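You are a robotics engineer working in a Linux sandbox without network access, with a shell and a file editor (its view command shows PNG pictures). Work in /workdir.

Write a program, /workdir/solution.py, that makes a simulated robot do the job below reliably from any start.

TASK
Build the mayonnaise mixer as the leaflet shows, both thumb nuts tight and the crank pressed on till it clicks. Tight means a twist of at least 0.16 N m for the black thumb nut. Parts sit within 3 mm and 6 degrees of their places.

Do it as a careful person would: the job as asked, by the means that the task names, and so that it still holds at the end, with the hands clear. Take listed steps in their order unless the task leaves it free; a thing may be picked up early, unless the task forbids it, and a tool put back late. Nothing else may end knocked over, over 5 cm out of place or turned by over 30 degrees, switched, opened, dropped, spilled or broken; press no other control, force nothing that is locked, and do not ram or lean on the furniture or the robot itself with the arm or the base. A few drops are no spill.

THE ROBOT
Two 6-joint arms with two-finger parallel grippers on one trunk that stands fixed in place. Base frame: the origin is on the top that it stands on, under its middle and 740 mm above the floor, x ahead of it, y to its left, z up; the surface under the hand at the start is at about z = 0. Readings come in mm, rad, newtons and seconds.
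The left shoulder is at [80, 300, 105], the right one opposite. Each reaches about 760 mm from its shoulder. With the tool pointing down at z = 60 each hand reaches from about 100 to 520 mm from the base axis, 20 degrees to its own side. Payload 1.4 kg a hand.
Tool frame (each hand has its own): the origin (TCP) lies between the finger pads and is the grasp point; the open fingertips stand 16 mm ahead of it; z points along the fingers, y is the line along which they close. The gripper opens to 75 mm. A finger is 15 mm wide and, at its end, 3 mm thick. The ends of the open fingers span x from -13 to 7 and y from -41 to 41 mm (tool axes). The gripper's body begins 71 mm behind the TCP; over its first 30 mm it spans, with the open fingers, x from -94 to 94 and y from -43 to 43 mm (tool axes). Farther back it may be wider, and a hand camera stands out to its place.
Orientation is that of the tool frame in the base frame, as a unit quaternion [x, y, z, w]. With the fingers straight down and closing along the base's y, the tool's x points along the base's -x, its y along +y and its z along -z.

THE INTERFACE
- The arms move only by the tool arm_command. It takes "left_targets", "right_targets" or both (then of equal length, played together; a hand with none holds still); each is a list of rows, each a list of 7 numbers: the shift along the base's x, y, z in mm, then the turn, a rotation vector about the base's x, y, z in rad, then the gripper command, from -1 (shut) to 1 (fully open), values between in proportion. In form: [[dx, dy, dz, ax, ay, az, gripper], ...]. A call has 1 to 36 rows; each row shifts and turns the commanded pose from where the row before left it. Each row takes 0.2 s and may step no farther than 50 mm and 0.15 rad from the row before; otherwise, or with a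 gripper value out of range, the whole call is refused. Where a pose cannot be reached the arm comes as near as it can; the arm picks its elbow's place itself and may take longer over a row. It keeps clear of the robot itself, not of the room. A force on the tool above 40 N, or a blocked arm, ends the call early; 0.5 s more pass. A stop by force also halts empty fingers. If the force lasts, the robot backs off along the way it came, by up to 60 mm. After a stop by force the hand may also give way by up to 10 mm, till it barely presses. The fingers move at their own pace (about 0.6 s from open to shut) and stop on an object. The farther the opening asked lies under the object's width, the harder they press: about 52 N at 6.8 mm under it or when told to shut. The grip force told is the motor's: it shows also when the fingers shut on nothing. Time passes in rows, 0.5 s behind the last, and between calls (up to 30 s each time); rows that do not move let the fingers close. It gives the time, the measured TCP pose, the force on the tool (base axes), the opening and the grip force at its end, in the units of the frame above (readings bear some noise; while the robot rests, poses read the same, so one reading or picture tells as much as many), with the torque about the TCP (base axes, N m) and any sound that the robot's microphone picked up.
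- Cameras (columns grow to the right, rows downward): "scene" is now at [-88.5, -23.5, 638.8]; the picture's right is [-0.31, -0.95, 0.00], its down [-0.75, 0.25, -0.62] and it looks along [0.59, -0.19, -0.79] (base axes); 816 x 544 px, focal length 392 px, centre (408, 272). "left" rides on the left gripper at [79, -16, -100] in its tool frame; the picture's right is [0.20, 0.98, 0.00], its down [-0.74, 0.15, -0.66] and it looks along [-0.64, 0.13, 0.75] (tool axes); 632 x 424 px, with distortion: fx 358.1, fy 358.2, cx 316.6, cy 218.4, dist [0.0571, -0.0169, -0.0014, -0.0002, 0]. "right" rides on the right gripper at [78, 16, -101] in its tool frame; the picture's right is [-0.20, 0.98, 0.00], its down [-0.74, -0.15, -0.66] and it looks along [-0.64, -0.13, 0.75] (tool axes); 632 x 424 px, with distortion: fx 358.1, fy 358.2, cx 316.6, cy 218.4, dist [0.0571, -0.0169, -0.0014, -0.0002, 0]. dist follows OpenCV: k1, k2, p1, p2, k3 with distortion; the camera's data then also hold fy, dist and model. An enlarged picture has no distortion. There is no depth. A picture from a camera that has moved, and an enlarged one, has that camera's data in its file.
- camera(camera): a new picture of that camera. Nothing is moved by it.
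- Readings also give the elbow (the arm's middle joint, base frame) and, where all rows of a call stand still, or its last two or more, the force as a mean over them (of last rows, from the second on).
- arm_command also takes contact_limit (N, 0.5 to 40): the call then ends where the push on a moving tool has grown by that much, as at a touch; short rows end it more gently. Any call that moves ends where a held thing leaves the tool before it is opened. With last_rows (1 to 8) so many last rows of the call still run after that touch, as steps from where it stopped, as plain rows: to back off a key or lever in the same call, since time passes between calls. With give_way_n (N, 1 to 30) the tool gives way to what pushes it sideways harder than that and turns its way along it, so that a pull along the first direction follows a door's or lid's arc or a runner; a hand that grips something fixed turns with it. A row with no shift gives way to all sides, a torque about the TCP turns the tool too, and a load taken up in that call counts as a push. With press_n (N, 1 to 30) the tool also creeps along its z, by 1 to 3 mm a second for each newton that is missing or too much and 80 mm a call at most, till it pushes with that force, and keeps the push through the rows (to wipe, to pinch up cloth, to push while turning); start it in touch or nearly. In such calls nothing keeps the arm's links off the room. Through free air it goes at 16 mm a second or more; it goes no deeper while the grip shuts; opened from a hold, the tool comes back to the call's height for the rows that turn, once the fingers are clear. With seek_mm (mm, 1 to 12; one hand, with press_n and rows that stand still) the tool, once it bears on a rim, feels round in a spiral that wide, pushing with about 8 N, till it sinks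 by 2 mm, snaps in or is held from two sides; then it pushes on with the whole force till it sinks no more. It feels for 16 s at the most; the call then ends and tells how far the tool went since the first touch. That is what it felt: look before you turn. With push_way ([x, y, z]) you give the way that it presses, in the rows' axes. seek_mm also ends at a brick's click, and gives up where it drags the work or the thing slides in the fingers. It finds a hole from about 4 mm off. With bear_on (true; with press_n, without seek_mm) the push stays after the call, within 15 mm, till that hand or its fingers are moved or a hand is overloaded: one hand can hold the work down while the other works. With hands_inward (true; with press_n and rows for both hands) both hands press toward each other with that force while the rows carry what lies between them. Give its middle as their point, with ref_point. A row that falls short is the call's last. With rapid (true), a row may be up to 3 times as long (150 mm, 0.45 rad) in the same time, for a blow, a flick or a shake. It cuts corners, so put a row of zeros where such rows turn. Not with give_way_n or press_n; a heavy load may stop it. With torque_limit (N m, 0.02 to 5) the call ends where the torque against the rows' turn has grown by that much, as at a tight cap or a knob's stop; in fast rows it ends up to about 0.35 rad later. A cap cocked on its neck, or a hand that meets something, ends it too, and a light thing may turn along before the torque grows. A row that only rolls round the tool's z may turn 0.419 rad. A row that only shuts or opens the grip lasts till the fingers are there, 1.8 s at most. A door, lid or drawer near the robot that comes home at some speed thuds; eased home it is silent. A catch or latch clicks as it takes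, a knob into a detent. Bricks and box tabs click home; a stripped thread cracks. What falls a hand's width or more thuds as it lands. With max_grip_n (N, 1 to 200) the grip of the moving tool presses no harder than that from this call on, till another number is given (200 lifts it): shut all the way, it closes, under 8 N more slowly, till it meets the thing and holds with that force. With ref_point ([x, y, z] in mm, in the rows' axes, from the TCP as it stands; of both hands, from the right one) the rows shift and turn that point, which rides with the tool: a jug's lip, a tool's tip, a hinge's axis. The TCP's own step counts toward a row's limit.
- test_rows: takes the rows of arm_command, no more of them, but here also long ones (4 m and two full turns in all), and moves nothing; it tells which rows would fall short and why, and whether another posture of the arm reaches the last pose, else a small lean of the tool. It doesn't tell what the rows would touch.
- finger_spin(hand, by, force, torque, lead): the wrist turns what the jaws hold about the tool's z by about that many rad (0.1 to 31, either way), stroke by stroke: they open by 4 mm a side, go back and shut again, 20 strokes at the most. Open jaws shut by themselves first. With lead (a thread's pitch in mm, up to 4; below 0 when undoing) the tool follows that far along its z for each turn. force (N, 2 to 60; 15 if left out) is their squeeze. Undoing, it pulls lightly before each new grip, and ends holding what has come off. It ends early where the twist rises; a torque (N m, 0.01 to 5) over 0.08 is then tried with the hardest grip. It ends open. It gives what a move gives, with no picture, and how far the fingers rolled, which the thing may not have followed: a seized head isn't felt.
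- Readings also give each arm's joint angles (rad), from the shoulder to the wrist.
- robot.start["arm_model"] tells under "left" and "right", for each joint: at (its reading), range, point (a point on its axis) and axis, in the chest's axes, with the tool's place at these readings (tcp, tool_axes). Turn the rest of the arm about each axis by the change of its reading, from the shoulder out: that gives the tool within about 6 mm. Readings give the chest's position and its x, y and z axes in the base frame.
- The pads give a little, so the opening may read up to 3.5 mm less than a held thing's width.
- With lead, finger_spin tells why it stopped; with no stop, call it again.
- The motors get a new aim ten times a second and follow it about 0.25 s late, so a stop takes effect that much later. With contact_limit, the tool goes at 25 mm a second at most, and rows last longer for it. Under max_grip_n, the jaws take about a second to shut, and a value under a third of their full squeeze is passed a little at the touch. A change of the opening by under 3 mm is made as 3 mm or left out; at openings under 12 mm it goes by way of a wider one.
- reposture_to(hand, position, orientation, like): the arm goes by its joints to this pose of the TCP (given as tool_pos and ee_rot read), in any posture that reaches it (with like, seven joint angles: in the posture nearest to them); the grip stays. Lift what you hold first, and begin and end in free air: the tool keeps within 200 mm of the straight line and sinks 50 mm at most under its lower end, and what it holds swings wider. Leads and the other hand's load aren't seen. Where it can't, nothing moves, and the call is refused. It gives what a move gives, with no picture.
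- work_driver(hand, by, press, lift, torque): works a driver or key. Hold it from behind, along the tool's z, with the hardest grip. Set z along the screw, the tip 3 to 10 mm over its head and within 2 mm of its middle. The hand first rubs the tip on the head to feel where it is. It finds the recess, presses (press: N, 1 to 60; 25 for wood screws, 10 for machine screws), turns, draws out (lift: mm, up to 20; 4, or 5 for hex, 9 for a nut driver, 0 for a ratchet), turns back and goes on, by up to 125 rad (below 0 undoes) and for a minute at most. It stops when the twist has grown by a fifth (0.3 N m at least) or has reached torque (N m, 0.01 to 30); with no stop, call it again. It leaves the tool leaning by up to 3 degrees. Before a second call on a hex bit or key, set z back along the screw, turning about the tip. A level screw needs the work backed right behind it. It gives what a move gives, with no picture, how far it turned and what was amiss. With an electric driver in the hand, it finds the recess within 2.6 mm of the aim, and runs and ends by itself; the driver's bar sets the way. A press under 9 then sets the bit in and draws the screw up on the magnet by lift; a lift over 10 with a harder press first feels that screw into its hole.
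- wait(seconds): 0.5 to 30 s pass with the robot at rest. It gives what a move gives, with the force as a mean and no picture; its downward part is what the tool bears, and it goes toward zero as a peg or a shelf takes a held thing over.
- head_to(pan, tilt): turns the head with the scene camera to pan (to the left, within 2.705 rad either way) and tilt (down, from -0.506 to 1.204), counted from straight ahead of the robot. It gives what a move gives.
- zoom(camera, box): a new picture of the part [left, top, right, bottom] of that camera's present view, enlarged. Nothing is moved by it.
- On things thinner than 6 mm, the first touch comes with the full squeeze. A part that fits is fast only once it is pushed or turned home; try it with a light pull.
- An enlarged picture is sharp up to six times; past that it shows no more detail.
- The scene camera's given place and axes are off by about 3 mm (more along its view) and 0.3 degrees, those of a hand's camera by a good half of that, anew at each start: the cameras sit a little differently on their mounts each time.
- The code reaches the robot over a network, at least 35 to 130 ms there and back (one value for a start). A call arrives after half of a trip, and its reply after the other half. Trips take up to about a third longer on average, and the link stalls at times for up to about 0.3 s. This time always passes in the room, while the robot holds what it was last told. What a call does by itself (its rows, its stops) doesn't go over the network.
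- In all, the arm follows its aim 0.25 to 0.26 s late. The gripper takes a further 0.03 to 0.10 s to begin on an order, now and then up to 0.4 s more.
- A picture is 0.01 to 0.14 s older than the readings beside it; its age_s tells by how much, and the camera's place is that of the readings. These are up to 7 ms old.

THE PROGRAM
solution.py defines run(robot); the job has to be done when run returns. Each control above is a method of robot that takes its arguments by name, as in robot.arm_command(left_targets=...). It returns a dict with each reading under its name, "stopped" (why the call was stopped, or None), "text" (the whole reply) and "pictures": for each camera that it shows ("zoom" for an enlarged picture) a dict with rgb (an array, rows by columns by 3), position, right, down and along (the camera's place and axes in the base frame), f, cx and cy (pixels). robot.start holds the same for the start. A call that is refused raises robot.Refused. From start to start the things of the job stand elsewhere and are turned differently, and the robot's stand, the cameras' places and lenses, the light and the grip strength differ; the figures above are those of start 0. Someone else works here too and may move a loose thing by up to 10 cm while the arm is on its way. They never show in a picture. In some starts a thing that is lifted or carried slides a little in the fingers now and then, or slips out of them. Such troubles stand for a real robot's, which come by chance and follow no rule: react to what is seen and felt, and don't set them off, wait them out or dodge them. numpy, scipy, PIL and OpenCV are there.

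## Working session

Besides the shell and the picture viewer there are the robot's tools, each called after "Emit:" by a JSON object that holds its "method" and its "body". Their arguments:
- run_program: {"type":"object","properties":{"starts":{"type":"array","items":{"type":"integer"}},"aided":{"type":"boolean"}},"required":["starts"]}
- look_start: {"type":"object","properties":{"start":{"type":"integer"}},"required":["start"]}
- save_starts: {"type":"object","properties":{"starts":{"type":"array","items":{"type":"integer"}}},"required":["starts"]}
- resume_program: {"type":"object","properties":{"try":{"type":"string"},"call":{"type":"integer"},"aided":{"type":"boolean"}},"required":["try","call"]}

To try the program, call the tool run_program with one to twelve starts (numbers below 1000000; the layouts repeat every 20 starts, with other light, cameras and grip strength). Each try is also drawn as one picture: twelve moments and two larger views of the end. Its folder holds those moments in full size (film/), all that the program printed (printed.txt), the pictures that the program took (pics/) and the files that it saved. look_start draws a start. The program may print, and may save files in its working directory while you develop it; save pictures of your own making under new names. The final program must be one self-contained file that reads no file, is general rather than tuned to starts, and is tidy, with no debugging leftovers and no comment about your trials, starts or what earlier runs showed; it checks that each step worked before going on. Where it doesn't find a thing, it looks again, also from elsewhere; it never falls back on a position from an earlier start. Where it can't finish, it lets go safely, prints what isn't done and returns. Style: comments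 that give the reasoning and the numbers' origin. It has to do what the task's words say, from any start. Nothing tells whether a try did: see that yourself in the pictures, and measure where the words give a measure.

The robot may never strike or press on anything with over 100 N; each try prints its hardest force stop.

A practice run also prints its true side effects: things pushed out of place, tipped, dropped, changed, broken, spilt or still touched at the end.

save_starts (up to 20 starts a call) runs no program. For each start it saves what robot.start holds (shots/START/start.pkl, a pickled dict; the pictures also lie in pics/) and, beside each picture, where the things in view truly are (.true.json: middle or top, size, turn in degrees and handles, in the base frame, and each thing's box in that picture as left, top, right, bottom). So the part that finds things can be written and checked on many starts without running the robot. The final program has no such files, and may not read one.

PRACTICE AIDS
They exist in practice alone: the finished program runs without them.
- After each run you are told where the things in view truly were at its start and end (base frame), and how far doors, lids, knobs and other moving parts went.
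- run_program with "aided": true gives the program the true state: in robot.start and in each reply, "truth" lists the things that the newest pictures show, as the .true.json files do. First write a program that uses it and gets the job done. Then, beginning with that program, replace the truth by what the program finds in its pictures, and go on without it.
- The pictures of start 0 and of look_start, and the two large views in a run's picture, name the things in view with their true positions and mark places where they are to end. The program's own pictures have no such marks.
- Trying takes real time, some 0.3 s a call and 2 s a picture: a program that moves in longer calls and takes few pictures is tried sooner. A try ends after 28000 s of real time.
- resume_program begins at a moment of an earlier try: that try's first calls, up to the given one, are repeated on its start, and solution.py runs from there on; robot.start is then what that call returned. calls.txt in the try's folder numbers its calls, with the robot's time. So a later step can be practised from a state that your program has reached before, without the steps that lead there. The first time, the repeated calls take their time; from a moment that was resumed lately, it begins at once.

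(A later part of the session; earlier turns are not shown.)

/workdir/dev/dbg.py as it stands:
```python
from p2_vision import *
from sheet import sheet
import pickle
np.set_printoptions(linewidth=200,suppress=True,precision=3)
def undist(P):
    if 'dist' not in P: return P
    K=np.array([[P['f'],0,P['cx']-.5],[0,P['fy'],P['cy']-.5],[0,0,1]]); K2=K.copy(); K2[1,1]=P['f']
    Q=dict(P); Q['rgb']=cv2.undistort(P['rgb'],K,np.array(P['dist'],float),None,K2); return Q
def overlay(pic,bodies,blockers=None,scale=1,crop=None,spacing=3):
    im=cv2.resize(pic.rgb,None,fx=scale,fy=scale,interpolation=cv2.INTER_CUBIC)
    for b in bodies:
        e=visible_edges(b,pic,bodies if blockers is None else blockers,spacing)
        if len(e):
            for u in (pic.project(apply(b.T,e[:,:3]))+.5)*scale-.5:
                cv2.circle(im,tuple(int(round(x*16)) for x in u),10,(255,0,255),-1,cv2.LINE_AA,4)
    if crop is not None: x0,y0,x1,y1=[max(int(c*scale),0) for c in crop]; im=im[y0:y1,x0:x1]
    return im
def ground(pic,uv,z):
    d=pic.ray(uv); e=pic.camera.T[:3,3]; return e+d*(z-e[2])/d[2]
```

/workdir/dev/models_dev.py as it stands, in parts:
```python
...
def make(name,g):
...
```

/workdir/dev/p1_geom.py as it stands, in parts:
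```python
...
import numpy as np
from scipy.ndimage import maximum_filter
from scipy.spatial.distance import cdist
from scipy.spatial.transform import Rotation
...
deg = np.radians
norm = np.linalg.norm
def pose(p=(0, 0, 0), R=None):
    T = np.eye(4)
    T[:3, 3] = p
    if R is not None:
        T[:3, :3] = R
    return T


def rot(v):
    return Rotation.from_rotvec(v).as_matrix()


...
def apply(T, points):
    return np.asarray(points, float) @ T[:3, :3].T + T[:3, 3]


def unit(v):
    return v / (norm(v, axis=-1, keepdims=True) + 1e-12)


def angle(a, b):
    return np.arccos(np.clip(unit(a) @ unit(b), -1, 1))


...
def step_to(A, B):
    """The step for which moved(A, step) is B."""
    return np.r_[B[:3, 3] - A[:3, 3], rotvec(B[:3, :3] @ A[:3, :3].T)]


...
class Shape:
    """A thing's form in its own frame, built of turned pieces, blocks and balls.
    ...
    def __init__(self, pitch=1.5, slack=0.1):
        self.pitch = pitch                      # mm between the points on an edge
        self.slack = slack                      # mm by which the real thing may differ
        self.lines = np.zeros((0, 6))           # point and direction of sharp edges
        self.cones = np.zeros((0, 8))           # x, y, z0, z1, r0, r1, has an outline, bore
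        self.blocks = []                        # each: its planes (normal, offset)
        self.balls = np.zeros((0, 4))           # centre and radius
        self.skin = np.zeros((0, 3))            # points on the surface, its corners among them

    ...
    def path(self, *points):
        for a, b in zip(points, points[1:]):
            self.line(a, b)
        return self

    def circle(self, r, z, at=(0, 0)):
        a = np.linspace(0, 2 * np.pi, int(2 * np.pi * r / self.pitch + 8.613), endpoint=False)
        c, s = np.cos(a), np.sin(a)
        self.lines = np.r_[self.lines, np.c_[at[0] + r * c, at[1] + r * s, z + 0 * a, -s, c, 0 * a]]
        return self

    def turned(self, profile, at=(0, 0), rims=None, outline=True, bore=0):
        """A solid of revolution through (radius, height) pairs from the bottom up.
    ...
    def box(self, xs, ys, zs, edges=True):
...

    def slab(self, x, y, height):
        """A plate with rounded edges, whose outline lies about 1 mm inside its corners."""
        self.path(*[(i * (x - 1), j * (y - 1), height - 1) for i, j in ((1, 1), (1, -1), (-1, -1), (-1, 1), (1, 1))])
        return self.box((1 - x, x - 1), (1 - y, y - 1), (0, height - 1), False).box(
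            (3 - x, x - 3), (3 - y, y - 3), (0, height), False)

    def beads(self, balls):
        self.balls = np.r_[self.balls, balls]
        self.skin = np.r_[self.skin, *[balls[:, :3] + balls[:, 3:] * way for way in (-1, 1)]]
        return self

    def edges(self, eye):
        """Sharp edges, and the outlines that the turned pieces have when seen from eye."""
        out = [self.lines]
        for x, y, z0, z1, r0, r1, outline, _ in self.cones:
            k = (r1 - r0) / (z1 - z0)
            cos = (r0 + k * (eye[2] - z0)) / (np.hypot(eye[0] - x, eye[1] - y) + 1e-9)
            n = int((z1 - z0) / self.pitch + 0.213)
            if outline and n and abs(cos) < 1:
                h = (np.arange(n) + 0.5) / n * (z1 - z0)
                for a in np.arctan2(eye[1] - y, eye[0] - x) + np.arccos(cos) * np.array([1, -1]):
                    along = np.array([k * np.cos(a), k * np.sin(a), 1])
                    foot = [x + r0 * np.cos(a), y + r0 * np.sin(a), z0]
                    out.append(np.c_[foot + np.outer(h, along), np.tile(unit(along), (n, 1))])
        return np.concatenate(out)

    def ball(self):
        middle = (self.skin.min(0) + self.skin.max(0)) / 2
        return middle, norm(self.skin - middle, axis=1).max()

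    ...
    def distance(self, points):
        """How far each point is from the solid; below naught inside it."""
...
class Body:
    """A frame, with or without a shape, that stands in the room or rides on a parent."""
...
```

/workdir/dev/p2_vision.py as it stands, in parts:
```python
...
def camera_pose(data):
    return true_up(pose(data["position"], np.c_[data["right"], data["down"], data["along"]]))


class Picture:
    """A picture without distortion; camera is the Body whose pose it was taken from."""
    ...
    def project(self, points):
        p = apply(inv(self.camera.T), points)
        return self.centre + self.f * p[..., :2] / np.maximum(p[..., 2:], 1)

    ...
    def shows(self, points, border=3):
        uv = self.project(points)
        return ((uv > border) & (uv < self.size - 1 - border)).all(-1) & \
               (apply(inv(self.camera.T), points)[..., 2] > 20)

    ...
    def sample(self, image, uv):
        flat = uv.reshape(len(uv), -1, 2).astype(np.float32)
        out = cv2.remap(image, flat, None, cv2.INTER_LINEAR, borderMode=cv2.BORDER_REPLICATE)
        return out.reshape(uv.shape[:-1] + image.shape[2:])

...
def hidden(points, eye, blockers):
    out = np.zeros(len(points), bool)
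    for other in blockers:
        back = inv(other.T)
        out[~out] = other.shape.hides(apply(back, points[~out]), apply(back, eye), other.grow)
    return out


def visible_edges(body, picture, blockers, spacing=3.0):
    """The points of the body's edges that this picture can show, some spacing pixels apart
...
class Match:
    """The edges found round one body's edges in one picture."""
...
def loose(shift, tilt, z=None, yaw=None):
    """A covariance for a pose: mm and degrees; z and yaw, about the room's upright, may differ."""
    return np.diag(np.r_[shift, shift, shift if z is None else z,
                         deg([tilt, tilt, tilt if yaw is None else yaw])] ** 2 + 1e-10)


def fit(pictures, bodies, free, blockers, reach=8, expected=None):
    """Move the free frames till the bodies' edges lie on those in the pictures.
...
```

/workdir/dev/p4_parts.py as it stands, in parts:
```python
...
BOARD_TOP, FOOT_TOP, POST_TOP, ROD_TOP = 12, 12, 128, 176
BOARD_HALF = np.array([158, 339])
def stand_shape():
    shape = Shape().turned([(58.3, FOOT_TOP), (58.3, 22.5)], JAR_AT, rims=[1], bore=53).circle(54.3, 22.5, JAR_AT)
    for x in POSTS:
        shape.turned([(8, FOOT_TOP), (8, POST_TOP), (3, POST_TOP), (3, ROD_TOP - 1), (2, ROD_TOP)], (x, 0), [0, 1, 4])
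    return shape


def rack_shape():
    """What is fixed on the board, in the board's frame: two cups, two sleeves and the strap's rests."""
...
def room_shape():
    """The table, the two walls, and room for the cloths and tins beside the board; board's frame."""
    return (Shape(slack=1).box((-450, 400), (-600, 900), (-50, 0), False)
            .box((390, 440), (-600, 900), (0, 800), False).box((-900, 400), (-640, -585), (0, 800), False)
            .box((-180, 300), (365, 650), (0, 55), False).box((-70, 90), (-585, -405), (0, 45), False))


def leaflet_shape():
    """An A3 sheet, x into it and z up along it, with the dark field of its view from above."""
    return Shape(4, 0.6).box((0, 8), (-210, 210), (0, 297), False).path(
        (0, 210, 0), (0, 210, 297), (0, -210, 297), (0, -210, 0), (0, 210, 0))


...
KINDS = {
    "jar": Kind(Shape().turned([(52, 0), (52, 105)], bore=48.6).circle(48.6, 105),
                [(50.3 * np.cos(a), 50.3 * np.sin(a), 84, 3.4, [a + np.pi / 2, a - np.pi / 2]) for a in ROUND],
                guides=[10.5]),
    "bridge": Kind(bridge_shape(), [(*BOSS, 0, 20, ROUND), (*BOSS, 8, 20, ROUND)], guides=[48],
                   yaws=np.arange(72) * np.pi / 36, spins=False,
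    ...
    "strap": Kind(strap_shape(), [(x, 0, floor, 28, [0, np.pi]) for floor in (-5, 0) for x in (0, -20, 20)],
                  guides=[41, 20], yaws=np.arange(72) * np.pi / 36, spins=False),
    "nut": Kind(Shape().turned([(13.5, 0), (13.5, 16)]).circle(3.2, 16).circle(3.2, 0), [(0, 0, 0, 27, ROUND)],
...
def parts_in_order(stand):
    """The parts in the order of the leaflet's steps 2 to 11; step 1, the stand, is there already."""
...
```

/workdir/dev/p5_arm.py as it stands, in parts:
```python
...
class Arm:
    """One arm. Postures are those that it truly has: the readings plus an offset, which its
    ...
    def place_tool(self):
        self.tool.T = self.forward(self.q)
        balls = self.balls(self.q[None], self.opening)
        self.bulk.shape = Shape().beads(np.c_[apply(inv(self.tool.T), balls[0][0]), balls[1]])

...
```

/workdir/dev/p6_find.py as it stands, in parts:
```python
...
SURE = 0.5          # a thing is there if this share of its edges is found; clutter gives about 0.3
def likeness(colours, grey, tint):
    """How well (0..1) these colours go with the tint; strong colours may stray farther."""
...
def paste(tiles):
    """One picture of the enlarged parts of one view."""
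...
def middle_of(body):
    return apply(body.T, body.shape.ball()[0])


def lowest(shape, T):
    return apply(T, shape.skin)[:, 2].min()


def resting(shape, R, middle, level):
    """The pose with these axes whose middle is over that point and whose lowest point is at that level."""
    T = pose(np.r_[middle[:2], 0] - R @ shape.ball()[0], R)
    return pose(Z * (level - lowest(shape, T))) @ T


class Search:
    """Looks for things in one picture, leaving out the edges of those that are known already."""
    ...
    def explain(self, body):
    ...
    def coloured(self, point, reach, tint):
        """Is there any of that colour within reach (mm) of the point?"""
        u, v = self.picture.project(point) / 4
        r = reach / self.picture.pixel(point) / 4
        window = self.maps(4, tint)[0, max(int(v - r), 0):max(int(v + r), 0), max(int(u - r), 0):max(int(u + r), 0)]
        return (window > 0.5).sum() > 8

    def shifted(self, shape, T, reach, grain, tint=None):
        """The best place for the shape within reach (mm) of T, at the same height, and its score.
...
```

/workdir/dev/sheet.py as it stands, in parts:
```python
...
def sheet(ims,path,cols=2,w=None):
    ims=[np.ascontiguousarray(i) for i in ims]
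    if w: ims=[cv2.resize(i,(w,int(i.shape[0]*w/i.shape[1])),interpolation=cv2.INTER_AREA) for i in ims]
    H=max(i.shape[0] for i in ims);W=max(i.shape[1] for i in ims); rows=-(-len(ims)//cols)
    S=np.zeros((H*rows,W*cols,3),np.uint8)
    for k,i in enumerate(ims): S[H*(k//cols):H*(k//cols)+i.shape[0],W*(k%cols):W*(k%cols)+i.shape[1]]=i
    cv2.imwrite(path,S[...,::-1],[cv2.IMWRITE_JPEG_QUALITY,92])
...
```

```bash
cd /workdir; cat >> dev/p6_find.py <<'E'


def rests(kind, tilts):
    """The axes with which a part of that kind can lie at these tilts."""
    return [rot(Z * yaw) @ rot(X * deg(tilt)) for tilt in tilts
            for yaw in (kind.yaws if tilt % 180 == 0 or len(kind.yaws) > 3 else np.arange(48) * np.pi / 24)]


def doubt_at_rest(part):
    """How unsure the pose of a loose part is: one that stands has no choice of height and tilt."""
    if abs(part.T[2, 2]) > 0.995:
        return loose(3, 0.7, z=0.4, yaw=4)
    return loose(3, 6 if part.kind.leans else 3, z=1, yaw=5)


def overlap(a, b):
    """How deep (mm) two bodies reach into each other."""
    return max(-one.shape.distance(apply(inv(one.T) @ other.T, other.shape.skin)).min() for one, other in ((a, b), (b, a)))
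E
cat > dev/p7_bench.py <<'E'
from p6_find import *  #DEV


# ------------------------------------------------------------------ what is known of the work place

class Bench:
    """The things on the table, the arms and the cameras, each where it was last seen to be."""

    def __init__(self, robot):
        self.robot = robot
        self.arm, self.watcher = Arm(robot, "right"), Arm(robot, "left")
        self.head = Body("scene camera", T=camera_pose(robot.start["pictures"]["scene"]))
        self.board = Body("board", Shape(4, 0.6).slab(*BOARD_HALF, BOARD_TOP))
        self.rack, self.room = Body("rack", rack_shape(), parent=self.board), Body("room", room_shape(), parent=self.board)
        self.leaflet = Body("leaflet", leaflet_shape())
        self.stand = Body("stand", stand_shape())
        self.foot = Body("stand's foot", Shape(2, 0.4).slab(120, 62, FOOT_TOP), parent=self.stand)
        self.parts = parts_in_order(self.stand)
        self.fixtures = []

    def things(self):
        return self.fixtures + [part for part in self.parts if part.known]

    def blockers(self):
        return self.things() + [self.arm.bulk, self.watcher.bulk]

    def over_board(self, points, border=0):
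        return (abs(apply(inv(self.board.T), points)[..., :2]) < BOARD_HALF - border).all(-1)

    def grey(self, picture):
        """The board's colour in this picture, by which the light's cast is told."""
        points = apply(self.board.T, [(x, y, BOARD_TOP) for x in range(-150, 151, 10) for y in range(-330, 331, 10)])
        points = points[picture.shows(points)]
        points = points[~hidden(points, picture.camera.T[:3, 3], self.blockers())]
        return np.median(picture.sample(picture.log, picture.project(points)) if len(points) else picture.log[::9, ::9].reshape(-1, 3), 0)

    def lay(self, part, eye):
        """Slide a loose part along its line of sight till it rests on what is under it."""
        leaning = part.kind.leans and 0.3 < abs(part.T[2, 2]) < 0.97
        for level in (BOARD_TOP + FOOT_TOP, BOARD_TOP, 0):
            ray = middle_of(part) - eye
            part.T = pose(ray * (level - lowest(part.shape, part.T)) / ray[2]) @ part.T
            under = np.r_[middle_of(part)[:2], level - 3][None]
            bearer = self.foot if level > BOARD_TOP else self.board
            if not leaning and bearer.shape.distance(apply(inv(bearer.T), under))[0] < 0:
                break

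    def find_fixtures(self, picture):
        """Find the stand, and from it the board under it and the leaflet behind it."""
        search = Search(picture, [self.arm.bulk])
        search.centre = np.array([350, -250, 0])
        both = stand_shape().slab(120, 62, FOOT_TOP)
        found = [search.shifted(both, pose((x, y, BOARD_TOP), rot(Z * yaw)), 70, 3.5)
                 for x in (220, 340, 460) for y in (-430, -310, -190, -70) for yaw in deg(np.arange(-120, -59, 4))]
        self.stand.T = max(found, key=lambda item: item[0])[1]
        flat = loose(8, 0.01, z=0.01, yaw=3)
        _, seen = fit([picture], [self.stand, self.foot], {self.stand: flat}, [self.stand, self.foot], 24)
        print('stand', seen[self.stand], seen[self.foot], self.stand.T[:3, 3])  #DEV
        # The board's middle lies some 80 mm behind the stand, and the leaflet leans back at its far edge.
        for body, start in ((self.board, pose((0, 80, -BOARD_TOP), rot(Z * np.pi / 2))),
                            (self.leaflet, pose((0, 257, 4 - BOARD_TOP), rot(Z * np.pi / 2) @ rot(Y * 0.509)))):
            found = [search.shifted(body.shape, self.stand.T @ pose((0, dy, 0), rot(Z * yaw)) @ start, 30, 3.5)
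                     for dy in (-30, 0, 30) for yaw in deg(np.arange(-9, 9.1, 1.5))]
            body.T = max(found, key=lambda item: item[0])[1]
            fit([picture], [body], {body: flat}, [self.stand, self.foot, self.arm.bulk], 24)
        bodies = [self.stand, self.foot, self.board, self.rack, self.leaflet]
        # The table is level and the sizes are known, which tells the camera's height and tilt.
        _, seen = fit([picture], bodies, {self.stand: flat, self.board: flat, self.leaflet: loose(5, 1.5),
                                          self.head: loose(0.01, 0.3, z=5, yaw=0.01)}, bodies + [self.arm.bulk], 12)
        print({b.name: np.round(s, 2) for b, s in seen.items()})  #DEV
        if seen[self.stand][0] > SURE:
            self.fixtures = bodies + [self.room]

    def find_parts(self, picture, border):
        """Look for the parts that are missing, on the board and within border (mm) of it."""
        search = Search(picture, self.blockers(), self.grey(picture))
        search.centre = self.stand.T[:3, 3]
        half = BOARD_HALF + border
        # Large parts first: what they explain can't be mistaken for a small one.
        for kind in sorted(KINDS.values(), key=lambda kind: -kind.shape.ball()[1]):
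            missing = [part for part in self.parts if part.kind is kind and not part.known]
            if not missing:
                continue
            radius = kind.shape.ball()[1]
            cell = 110 if radius > 100 else 70
            cells = apply(self.board.T, [(x, y, BOARD_TOP) for x in np.linspace(cell / 2 - half[0], half[0] - cell / 2, 2 * half[0] // cell + 1)
                                         for y in np.linspace(cell / 2 - half[1], half[1] - cell / 2, 2 * half[1] // cell + 1)])
            cells = [c for c in cells if picture.shows(c, -60) and (not kind.tint or search.coloured(c, cell, kind.tint[0]))]
            starts = [resting(kind.shape, R, c, BOARD_TOP) for c in cells for R in rests(kind, kind.tilts[0])]
            found = self.likely(search, missing[0], starts, cell)
            if kind.leans:
                found += self.likely(search, missing[0], self.leaning(kind), cell)
            if sum(score > 0.65 for score, _ in found) < len(missing):
                starts = [resting(kind.shape, R, c, BOARD_TOP) for c in cells for R in rests(kind, kind.tilts[1])]
                found += self.likely(search, missing[0], starts, cell)
            for score, T in sorted(found, key=lambda item: -item[0]):
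                if missing:
                    part = missing[0]
                    part.T = T
                    free = all(overlap(part, other) < 3 for other in self.things() if other is not self.board)
                    print('  ', part.name, round(score, 2), middle_of(part).round(), round(np.degrees(angle(T[:3, 2], Z))), free)  #DEV
                    if score > SURE and free:
                        part.known = True
                        search.explain(missing.pop(0))

    def leaning(self, kind):
        """Poses in which a flat part leans on the board's edges, with its low side on the table."""
        starts = []
        for axis, side in itertools.product((0, 1), (-1, 1)):
            out, along = side * self.board.T[:3, axis], self.board.T[:3, 1 - axis]
            for s, tilt in itertools.product(np.arange(35 - BOARD_HALF[1 - axis], BOARD_HALF[1 - axis], 70), (22, 35, 47, 59)):
                middle = self.board.T[:3, 3] + out * (BOARD_HALF[axis] + 8) + along * s
                starts += [resting(kind.shape, rot(np.cross(Z, out) * deg(tilt)) @ rot(Z * yaw), middle, 0) for yaw in kind.yaws]
        return starts

    def likely(self, search, part, starts, cell):
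        """The few best poses for the part near those starts, each fitted and scored."""
        kind, picture = part.kind, search.picture
        grain = np.clip(kind.shape.ball()[1] / 28, 1, 3.5)
        found = sorted((search.shifted(kind.shape, T, 0.62 * cell, grain, kind.tint) for T in starts), key=lambda item: -item[0])
        tried, scored = [], []
        for rough, T in found[:200]:
            if len(tried) == 8 or any(norm(step_to(T, other) * [1, 1, 1, 30, 30, 30]) < 9 for other in tried):
                continue
            tried.append(T)
            part.T = T
            for reach in (8 * grain, 4):
                self.lay(part, search.eye)
                _, seen = fit([picture], [part], {part: doubt_at_rest(part)}, search.known, reach)
            share, count = seen[part]
            in_view = count / max(len(visible_edges(part, picture, [])), 1)
            score = share * min(1, in_view / 0.5)
            if kind.tint:
                colours = picture.sample(picture.log, picture.project(apply(part.T, kind.tint[1])))
                score *= min(1, 0.5 + likeness(colours, search.grey, kind.tint[0]).mean())
            scored.append((score, part.T))
            if DEBUG: print('      cand', round(rough, 2), round(share, 2), count, round(score, 2), middle_of(part).round(), round(np.degrees(angle(part.T[:3, 2], Z))))  #DEV
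        return scored
DEBUG=0 #DEV
E
python3 - <<'E'
import re
p='/workdir/dev/p4_parts.py'; s=open(p).read()
s=s.replace('"""An A3 sheet, x into it and z up along it, with the dark field of its view from above."""','"""An A3 sheet, x into it and z up along it."""')
s=s.replace("guides=[41, 20], yaws=np.arange(72) * np.pi / 36, spins=False),","guides=[41, 20], yaws=np.arange(72) * np.pi / 36, spins=False,\n                  tint=(\"steel\", [(x, 0, 6) for x in (-75, -40, -5, 25, 72)])),")
open(p,'w').write(s)
E
cat > /tmp/tfind.py <<'E'
import sys; sys.path.insert(0,'/workdir/dev')
from dbg import *
import p7_bench
from p7_bench import *
import time,json,glob
class R: pass
def load(f):
    S=pickle.load(open(f,'rb')); r=R(); r.start=S['start']; b=Bench(r); b.arm.read=S['read']; b.arm.place_tool()
    return S,b,Picture(paste(S['tiles']),b.head)
if __name__=='__main__':
  p7_bench.DEBUG=int(sys.argv[2]) if len(sys.argv)>2 else 0
  for f in sorted(glob.glob(sys.argv[1])):
    print(f); t=time.time(); S,b,pic=load(f); b.find_fixtures(pic); print(b.board.T[:3,3],b.stand.T[:3,3],b.leaflet.T[:3,3],b.head.T[:3,3],time.time()-t)
    b.find_parts(pic,110); print(time.time()-t)
    sheet([overlay(pic,b.things(),b.blockers(),1,(0,300,2000,1500))],'/tmp/s.jpg',1,1600)
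E
python3 /tmp/tfind.py runs/008_start0/survey.pkl 1
```

```text
runs/008_start0/survey.pkl
stand (np.float64(0.5592680909468668), 962) (np.float64(0.4212605359338887), 338) [ 299.86  -249.751   12.   ]
{'stand': array([  0.59, 958.  ]), "stand's foot": array([  0.47, 337.  ]), 'board': array([  0.48, 432.  ]), 'rack': array([  0.66, 526.  ]), 'leaflet': array([  0.81, 358.  ])}
[ 385.247 -253.818   -0.   ] [ 302.358 -251.638   12.   ] [ 569.402 -254.316    5.712] [-88.5   -23.5   641.911] 0.8634939193725586
      cand 0.33 0.77 1075 0.77 [ 496. -243.   27.] 1
      cand 0.25 0.56 1080 0.56 [ 518. -242.   27.] 1
      cand 0.19 0.5 1093 0.5 [ 519. -203.   26.] 1
      cand 0.15 0.26 1068 0.26 [ 498. -187.   26.] 1
      cand 0.15 0.31 1072 0.31 [ 517. -241.   27.] 0
      cand 0.15 0.36 1058 0.36 [ 519. -295.   26.] 1
      cand 0.15 0.3 1306 0.3 [ 271. -242.   38.] 1
      cand 0.14 0.3 1291 0.3 [ 250. -238.   38.] 1
   bridge 0.77 [ 496. -243.   27.] 1 True
      cand 0.39 0.85 505 0.85 [ 429. -245.   16.] 1
      cand 0.37 0.81 495 0.81 [ 429. -245.   16.] 1
      cand 0.3 0.81 494 0.81 [ 429. -245.   16.] 1
      cand 0.26 0.55 498 0.55 [ 430. -194.   15.] 0
      cand 0.25 0.78 275 0.78 [ 575. -234.    3.] 0
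      cand 0.25 0.62 490 0.62 [ 430. -261.   15.] 0
      cand 0.24 0.77 279 0.77 [ 575. -217.    3.] 0
      cand 0.24 0.78 279 0.78 [ 575. -193.    3.] 0
   strap 0.85 [ 429. -245.   16.] 1 True
      cand 0.34 0.58 713 0.58 [423. -21.  65.] 1
      cand 0.24 0.37 635 0.37 [ 244. -202.   65.] 0
      cand 0.23 0.4 629 0.4 [ 247. -204.   65.] 0
      cand 0.21 0.24 18 0.07 [443. 175.  53.] 0
      cand 0.2 0.28 356 0.28 [698.  94.  53.] 0
      cand 0.17 0.22 491 0.22 [699.   1.  54.] 1
      cand 0.17 0.27 744 0.27 [ 309. -235.   77.] 0
      cand 0.16 0.23 492 0.23 [ 701. -693.   53.] 0
   jar 0.58 [423. -21.  65.] 1 True
      cand 0.42 0.72 275 0.72 [290.  41.  75.] 0
      cand 0.35 0.18 246 0.18 [ 132. -319.   64.] 0
      cand 0.3 0.29 268 0.29 [231. -35.  64.] 0
      cand 0.27 0.24 308 0.24 [ 356. -436.   76.] 1
      cand 0.22 0.24 310 0.24 [ 296. -467.   76.] 0
      cand 0.22 0.28 194 0.28 [ 310. -348.   87.] 0
      cand 0.21 0.25 256 0.25 [ 298. -353.   88.] 1
      cand 0.2 0.0 0 0.0 [ 114. -480.   64.] 0
      cand 0.57 0.0 0 0.0 [365. 163.  20.] 92
      cand 0.51 0.26 2 0.02 [374. 166.  20.] 92
      cand 0.46 0.0 0 0.0 [441. 178.  20.] 92
      cand 0.45 0.0 0 0.0 [369. 156.  20.] 92
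      cand 0.42 0.06 4 0.0 [378. 143.  20.] 92
      cand 0.41 0.71 5 0.13 [475. 160.  20.] 92
      cand 0.37 0.0 3 0.0 [439. 171.  20.] 92
      cand 0.36 0.0 0 0.0 [431. 181.  20.] 92
   left beater 0.72 [290.  41.  75.] 0 False
   left beater 0.29 [231. -35.  64.] 0 True
   left beater 0.28 [ 310. -348.   87.] 0 False
   left beater 0.25 [ 298. -353.   88.] 1 False
   left beater 0.24 [ 356. -436.   76.] 1 True
   left beater 0.24 [ 296. -467.   76.] 0 True
   left beater 0.18 [ 132. -319.   64.] 0 True
   left beater 0.13 [475. 160.  20.] 92 False
   left beater 0.02 [374. 166.  20.] 92 False
   left beater 0.0 [378. 143.  20.] 92 False
   left beater 0.0 [439. 171.  20.] 92 False
   left beater 0.0 [ 114. -480.   64.] 0 True
   left beater 0.0 [365. 163.  20.] 92 False
   left beater 0.0 [441. 178.  20.] 92 False
   left beater 0.0 [369. 156.  20.] 92 False
   left beater 0.0 [431. 181.  20.] 92 False
      cand 0.42 0.78 305 0.78 [ 383. -545.   48.] 0
      cand 0.27 0.29 313 0.29 [247. -36.  48.] 0
      cand 0.24 0.19 233 0.19 [ 148. -339.   37.] 0
      cand 0.23 0.39 280 0.39 [317.  45.  48.] 1
      cand 0.23 0.25 229 0.25 [ 348. -383.   49.] 1
      cand 0.19 0.2 308 0.2 [ 391. -459.   49.] 0
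      cand 0.18 0.28 314 0.28 [248.  36.  49.] 1
      cand 0.18 0.25 241 0.25 [ 371. -617.   37.] 1
   funnel 0.78 [ 383. -545.   48.] 0 True
      cand 0.1 0.5 252 0.5 [ 394. -428.   41.] 1
      cand 0.05 0.25 201 0.18 [ 556. -231.   29.] 0
      cand 0.04 0.27 210 0.16 [ 562. -201.   29.] 0
      cand 0.04 0.17 190 0.12 [ 434. -643.   29.] 0
      cand 0.04 0.25 183 0.17 [ 496. -236.   41.] 0
      cand 0.04 0.0 0 0.0 [ 344. -714.   29.] 0
      cand 0.04 0.2 277 0.14 [ 385. -398.   41.] 0
      cand 0.04 0.14 321 0.07 [ 463. -486.   41.] 0
      cand 0.12 0.85 38 0.31 [ 390. -697.   19.] 113
      cand 0.11 0.0 0 0.0 [ 265. -756.   18.] 118
      cand 0.1 0.3 76 0.26 [ 391. -405.   30.] 117
      cand 0.09 0.61 35 0.2 [ 401. -711.   18.] 120
      cand 0.09 0.56 299 0.28 [ 357. -227.   43.] 128
      cand 0.09 0.26 314 0.13 [ 357. -282.   42.] 117
      cand 0.09 0.51 39 0.22 [ 393. -693.   19.] 113
      cand 0.08 0.18 64 0.09 [ 510. -490.   29.] 118
   large gear 0.5 [ 394. -428.   41.] 1 True
   large gear 0.31 [ 390. -697.   19.] 113 False
   large gear 0.28 [ 357. -227.   43.] 128 True
   large gear 0.26 [ 391. -405.   30.] 117 True
   large gear 0.22 [ 393. -693.   19.] 113 False
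   large gear 0.2 [ 401. -711.   18.] 120 False
   large gear 0.18 [ 556. -231.   29.] 0 False
   large gear 0.17 [ 496. -236.   41.] 0 False
   large gear 0.16 [ 562. -201.   29.] 0 False
   large gear 0.14 [ 385. -398.   41.] 0 True
   large gear 0.13 [ 357. -282.   42.] 117 True
   large gear 0.12 [ 434. -643.   29.] 0 False
   large gear 0.09 [ 510. -490.   29.] 118 False
   large gear 0.07 [ 463. -486.   41.] 0 True
   large gear 0.0 [ 344. -714.   29.] 0 False
   large gear 0.0 [ 265. -756.   18.] 118 True
      cand 0.28 0.76 119 0.76 [ 498. -476.   50.] 0
      cand 0.06 0.27 111 0.27 [396. 115.  38.] 0
      cand 0.06 0.42 25 0.27 [467. 136.  38.] 0
      cand 0.06 0.32 80 0.17 [ 685. -506.   38.] 0
      cand 0.06 0.34 141 0.34 [ 476. -371.   50.] 0
      cand 0.03 0.26 131 0.13 [ 524. -496.   50.] 0
      cand 0.02 0.1 126 0.05 [ 575. -484.   38.] 0
      cand 0.01 0.1 153 0.05 [494.  81.  50.] 0
   drip pin 0.76 [ 498. -476.   50.] 0 True
      cand 0.31 0.71 201 0.71 [ 515. -404.   23.] 89
      cand 0.3 0.0 0 0.0 [408. 161.  12.] 89
      cand 0.29 0.0 0 0.0 [451. 145.  12.] 89
      cand 0.28 0.0 0 0.0 [427. 161.  12.] 89
      cand 0.28 0.0 0 0.0 [408. 157.  12.] 89
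      cand 0.28 0.0 0 0.0 [413. 161.  12.] 89
      cand 0.25 0.35 7 0.03 [432. 137.  12.] 89
      cand 0.23 0.0 0 0.0 [428. 158.  12.] 89
   crank 0.71 [ 515. -404.   23.] 89 True
      cand 0.19 0.59 272 0.59 [ 180. -375.    8.] 0
      cand 0.08 0.27 170 0.27 [ 562. -184.    8.] 0
      cand 0.08 0.27 182 0.27 [ 562. -122.    8.] 0
      cand 0.07 0.3 171 0.3 [ 562. -244.    8.] 0
      cand 0.07 0.33 167 0.33 [ 561. -142.    8.] 0
      cand 0.07 0.28 175 0.28 [ 562. -202.    8.] 0
      cand 0.07 0.34 160 0.3 [ 562. -346.    8.] 0
      cand 0.07 0.3 167 0.3 [ 562. -267.    8.] 0
      cand 0.3 0.83 193 0.62 [ 547. -269.   19.] 44
      cand 0.29 0.83 202 0.68 [ 547. -112.   19.] 44
      cand 0.29 0.83 195 0.67 [ 547. -249.   19.] 44
      cand 0.29 0.83 193 0.59 [ 547. -303.   19.] 44
      cand 0.27 0.83 198 0.62 [ 547. -166.   19.] 44
      cand 0.27 0.83 196 0.6 [ 547. -178.   19.] 44
      cand 0.25 0.83 197 0.6 [ 547. -182.   19.] 44
      cand 0.25 0.83 192 0.63 [ 547. -371.   19.] 45
   left small gear 0.68 [ 547. -112.   19.] 44 True
   right small gear 0.67 [ 547. -249.   19.] 44 True
      cand 0.39 0.75 107 0.75 [ 445. -513.   20.] 0
      cand 0.16 0.49 70 0.49 [277. -38.  20.] 0
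      cand 0.14 0.36 134 0.32 [333.   7.  20.] 0
      cand 0.12 0.3 104 0.29 [ 484. -538.   20.] 0
      cand 0.12 0.26 135 0.26 [ 116. -330.    8.] 0
      cand 0.11 0.41 72 0.41 [274.  45.  20.] 0
      cand 0.11 0.35 80 0.35 [ 497. -556.   20.] 0
      cand 0.11 0.0 0 0.0 [ 156. -559.    8.] 0
      cand 0.21 0.57 28 0.35 [ 524. -408.   15.] 50
      cand 0.2 0.36 50 0.36 [ 497. -552.   16.] 45
      cand 0.2 0.42 40 0.4 [ 497. -488.   15.] 48
      cand 0.19 0.6 72 0.52 [ 379. -575.   15.] 48
      cand 0.17 0.52 76 0.43 [ 366. -575.   15.] 48
      cand 0.17 0.0 0 0.0 [ 242. -565.   16.] 59
      cand 0.15 0.63 56 0.47 [ 500. -575.   15.] 48
      cand 0.15 0.7 56 0.51 [ 509. -575.   15.] 48
      cand 0.41 0.0 0 0.0 [ 193. -534.   14.] 90
      cand 0.4 0.0 0 0.0 [ 193. -534.   14.] 90
      cand 0.36 0.0 0 0.0 [ 290. -543.   26.] 90
      cand 0.36 0.0 0 0.0 [ 189. -569.   14.] 90
      cand 0.36 0.0 0 0.0 [ 288. -540.   26.] 90
      cand 0.36 0.0 0 0.0 [ 189. -567.   14.] 90
      cand 0.35 0.0 0 0.0 [ 161. -736.   14.] 90
      cand 0.34 0.0 0 0.0 [ 293. -546.   26.] 90
   left thumb nut 0.75 [ 445. -513.   20.] 0 True
   right thumb nut 0.52 [ 379. -575.   15.] 48 True
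23.326107025146484
```

```bash
cd /workdir; cat > /tmp/t2.py <<'E'
import sys; sys.path.insert(0,'/tmp')
from tfind import *
S,b,pic=load('runs/008_start5/survey.pkl'); b.find_fixtures(pic)
P={p.name:p for p in b.parts}
for n,c in (('large gear',(341,-420,12)),('left small gear',(270,-485,12)),('strap',(425,-245,20)),('left beater',(290,40,12))):
    p=P[n]; best=None
    s=Search(pic,[]); s.centre=b.stand.T[:3,3]
    r=max((s.shifted(p.shape,pose(c,rot(Z*(y-np.pi/2))),12,1) for y in (p.kind.yaws if len(p.kind.yaws)<5 else [0])),key=lambda i:i[0])
    p.T=r[1]; print(n,fit([pic],[p],{p:doubt_at_rest(p)},b.things(),6)[1],p.T[:3,3]); p.known=True
ims=[]
for c,w in (((341,-420,30),100),((270,-485,20),100),((290,0,60),200),((425,-245,20),250),((500,-520,20),150),((227,84,10),100),((227,-594,10),100),((543,84,10),100),((245,-135,20),100)):
    u=pic.project(np.array(c,float)); ims.append(overlay(pic,b.things(),b.blockers(),250/w,(u[0]-w,u[1]-w*.8,u[0]+w,u[1]+w*.8),5))
sheet(ims,'/tmp/s.jpg',3)
E
python3 /tmp/t2.py
```

```text
stand (np.float64(0.5928255370044009), 953) (np.float64(0.4243483631003635), 337) [ 306.008 -254.582   12.   ]
{'stand': array([  0.74, 955.  ]), "stand's foot": array([  0.35, 337.  ]), 'board': array([  0.58, 416.  ]), 'rack': array([  0.62, 525.  ]), 'leaflet': array([  0.71, 351.  ])}
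large gear {<p4_parts.Part object at 0x7f2c399319d0>: (np.float64(0.5346856547071704), 322)} [ 336.129 -417.125   12.029]
left small gear {<p4_parts.Part object at 0x7f2c39945f30>: (np.float64(0.5540512307234398), 280)} [ 266.318 -482.863   12.019]
strap {<p4_parts.Part object at 0x7f2c39931ae0>: (np.float64(0.8304191997941038), 524)} [ 420.284 -243.838   19.938]
left beater {<p4_parts.Part object at 0x7f2c398db4d0>: (np.float64(0.7257234289803914), 280)} [287.001  39.969  11.981]
```

View /tmp/s.jpg

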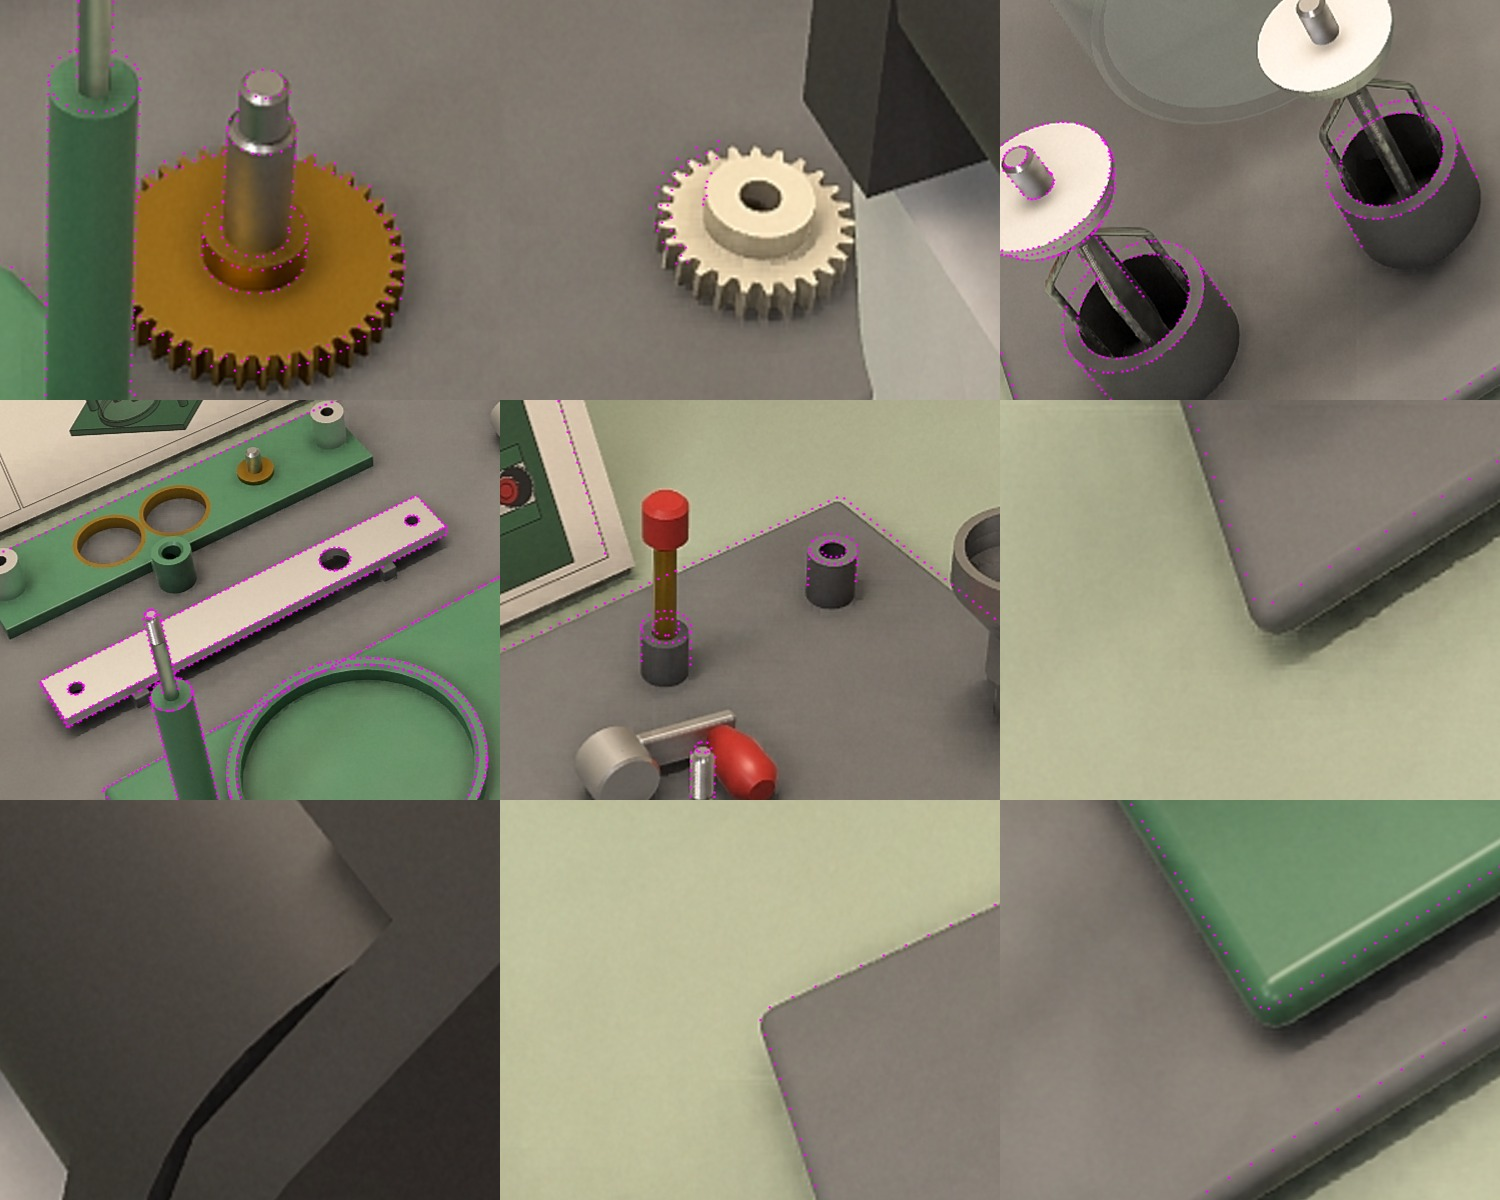

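```bash
cd /workdir; python3 - <<'E'
p='/workdir/dev/p1_geom.py'; s=open(p).read()
s=s.replace("from scipy.ndimage import maximum_filter\n","")
s=s.replace("""        self.blocks = []                        # each: its planes (normal, offset)
""","""        self.rounds = []                        # rounded edges: the ends of their axis, and their radius
        self.blocks = []                        # each: its planes (normal, offset)
""")
a=s.index("    def slab("); b=s.index("    def beads(")
s=s[:a]+'''    def slab(self, x, y, height, r):
        """A plate of half-widths x and y, whose upper edges are rounded by r."""
        corners = np.array([(i * (x - r), j * (y - r), height - r) for i, j in ((1, 1), (1, -1), (-1, -1), (-1, 1))])
        self.rounds += [(a, b, r) for a, b in zip(corners, np.roll(corners, -1, 0))]
        return self.box((1 - x, x - 1), (1 - y, y - 1), (0, height - r), False).box(
            (r - x, x - r), (r - y, y - r), (0, height), False)

'''+s[b:]
s=s.replace("""        return np.concatenate(out)

    def ball""","""        for a, b, r in self.rounds:
            way, n = unit(b - a), int(norm(b - a) / self.pitch)
            across = unit(np.cross(way, eye - a))
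            outward = across @ np.cross(Z, way)
            # Seen from outside, a rounded edge has no outline; it only shades off into its shadow.
            if outward * across[2] > -0.15:
                out.append(np.c_[np.linspace(a, b, n) + r * across * np.sign(outward), np.tile(way, (n, 1))])
        return np.concatenate(out)

    def ball""")
open(p,'w').write(s)
E
cat > /tmp/t3.py <<'E'
import sys; sys.path.insert(0,'/tmp')
from tfind import *
from scipy.optimize import minimize
D=[]
for s in (1,2,3,5,7,12):
    S,b,pic=None,None,None
    S=pickle.load(open(f'runs/008_start{s}/survey.pkl','rb')); M=paste(S['tiles']); head=Body('c',T=camera_pose(M)); pic=Picture(M,head)
    P=parts_in_order(Body('s')); B=[]
    for t in json.load(open(f'shots/{s}/pics/000_scene.true.json'))['things']:
        k={'mixer jar':'jar','wire beater':'beater','oil funnel':'funnel','drip pin':'pin','gear strap':'strap','black thumb nut':'nut','mixer bridge':'bridge'}.get(t['name'])
        if k and t['tilt']<1:
            c=np.array(t['centre']); c[2]=t['foot_top_z'][0]
            if k=='bridge': c[0]+=11
            if k=='nut' and c[0]<340: continue
            B.append(Body(k,KINDS[k].shape,pose(c,rot(Z*deg(t['yaw'])))))
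    r=fit([pic],B,{head:loose(4,.4,z=6)},B,20)
    r=fit([pic],B,{head:loose(4,.4,z=6),**{x:loose(.3,.05,z=.1,yaw=.3) for x in B}},B,4)
    print(s,step_to(camera_pose(M),head.T),[round(v[0],2) for v in r[1].values()])
    D.append((pic,B))
    for t in json.load(open(f'shots/{s}/pics/000_scene.true.json'))['things']:
        if 'gear' in t['name'] and 'strap' not in t['name'] and t['tilt']<1:
            c=np.array(t['centre']); c[2]=t['foot_top_z'][0]+8; a=np.arange(720)*np.pi/360; R=19.5 if 'small' in t['name'] else 30.3
            v=pic.sample(pic.log,pic.project(c+np.c_[R*np.cos(a),R*np.sin(a),0*a])).mean(1); F=abs(np.fft.rfft(v)); k=12+F[12:].argmax(); print('   ',t['name'],k,F[k-2:k+3].round(1))
def score(make,x):
    b=make(x); tot=0
    for pic,B in D:
        m=Match(b,pic,B,4)
        if len(m.edges): tot+=(m.strengths*np.exp(-.5*(m.offsets/W)**2)).max(1).mean()
    return -tot/len(D)
def opt(make,x0,st):
    global W
    x=np.array(x0,float)
    for W in (2,1):
        x=minimize(lambda x:score(make,x),x,method='Nelder-Mead',options=dict(initial_simplex=np.r_[[x],x+np.diag(st)*W],maxfev=250)).x
    print(x,score(make,x)); return x
opt(lambda x:Body('',Shape(4).slab(x[0],x[1],12,x[2]),pose((385,-255,0))),[158,339,5],[1,1,1])
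opt(lambda x:Body('',Shape(2).slab(x[0],x[1],12,x[2]),pose((305+x[3],-255,12),rot(Z*-np.pi/2))),[120,62,4,0],[1,1,1,.5])
opt(lambda x:Body('',stand_shape(),pose((305+x[0],-255+x[1],12),rot(Z*-np.pi/2))),[0,0],[.5,.5])
def cups(x,at):
    S=Shape()
    for a in at: S.turned([(x[0],12),(x[0],x[2])],a,rims=[1]).circle(x[1],x[2],a)
    return Body('',S)
opt(lambda x:cups(x,[(290,40),(290,-40)]),[19.8,15.7,47],[.5,.5,1])
opt(lambda x:cups(x,[(500,-480),(500,-555)]),[8.7,4.7,30],[.5,.5,1])
opt(lambda x:Body('',Shape(3).path((0,x[3],0),(0,x[3],x[4]),(0,-x[3],x[4]),(0,-x[3],0),(0,x[3],0)).box((0,1),(0,1),(0,1),False),pose((x[0],-255,x[1]),rot(Y*x[2]/100))),[562,4,50.9,210,297],[1,1,.5,1,1])
pic,B=D[3]; L=pose((562,-255,4),rot(Y*.509)); g=np.stack(np.meshgrid(np.arange(230,-230,-.5),np.arange(320,-20,-.5)),-1)
im=pic.sample(pic.rgb,pic.project(apply(L,np.dstack([0*g[...,0],g]))))
u=np.stack(np.meshgrid(np.arange(-120,-380,-.25),np.arange(455,390,-.25)),-1)
im2=pic.sample(pic.rgb,pic.project(np.dstack([u[...,1],u[...,0],0*u[...,0]+20])))
sheet([im,im2],'/tmp/s.jpg',1)
E
python3 /tmp/t3.py
```

```text
1 [ 0.655  2.224  0.911  0.001 -0.    -0.001] [np.float64(0.57), np.float64(0.79), np.float64(0.73), np.float64(0.7), np.float64(0.82), np.float64(0.77), np.float64(0.71)]
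    small gear 25 [  9.4  17.5 117.1  30.3   5. ]
    large gear 40 [15.2 55.  67.3 36.   2.2]
2 [-0.824  2.038  3.162  0.001 -0.004  0.008] [np.float64(0.6), np.float64(0.78), np.float64(0.72), np.float64(0.74), np.float64(0.81), np.float64(0.77), np.float64(0.71), np.float64(0.76)]
    small gear 25 [ 9.9 42.5 95.1 25.1  3.4]
    large gear 40 [16.6 52.8 70.  39.5  2. ]
3 [ 2.345 -5.713  3.18   0.     0.001 -0.001] [np.float64(0.55), np.float64(0.77), np.float64(0.66), np.float64(0.66), np.float64(0.81), np.float64(0.77), np.float64(0.71), np.float64(0.66)]
    small gear 25 [ 2.3 34.7 82.  36.6  6.5]
    small gear 25 [  2.5  28.1 101.3  11.3   8.1]
    large gear 40 [11.5 37.3 52.7 28.8  2.1]
5 [-0.848 -2.762  1.15   0.001  0.002  0.003] [np.float64(0.61), np.float64(0.79), np.float64(0.68), np.float64(0.73), np.float64(0.82), np.float64(0.79), np.float64(0.72)]
    small gear 25 [ 6.7 18.8 95.4 24.6  8. ]
    large gear 40 [ 3.4 51.4 63.6 44.9  6.8]
7 [-1.819 -2.351  4.111  0.005 -0.003 -0.   ] [np.float64(0.6), np.float64(0.79), np.float64(0.72), np.float64(0.73), np.float64(0.82), np.float64(0.78), np.float64(0.71), np.float64(0.78)]
    small gear 25 [ 7.2 31.7 35.8 10.5 25.5]
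    small gear 25 [ 8.4 35.4 54.9 12.1 25.9]
    large gear 40 [12.3 66.5 68.3 26.4  9.4]
12 [-6.28   0.13   9.405 -0.    -0.002  0.002] [np.float64(0.56), np.float64(0.76), np.float64(0.69), np.float64(0.71), np.float64(0.81), np.float64(0.74), np.float64(0.69), np.float64(0.35)]
    small gear 25 [ 10.2  17.4 113.6  23.    3.9]
    small gear 25 [10.7 29.6 69.8 28.  20.1]
    large gear 40 [15.  46.6 60.6 32.7  2. ]
[160.728 340.593   5.202] -0.72955451221267
[119.771  61.297   1.925   0.652] -0.5521480299938556
[-0.022 -0.439] -0.536518100761031
[19.82  15.63  46.571] -0.7613264018758948
[ 8.399  4.057 30.07 ] -0.6204562966699598
[564.378   4.087  51.91  210.329 294.705] -0.31667941405918404
```

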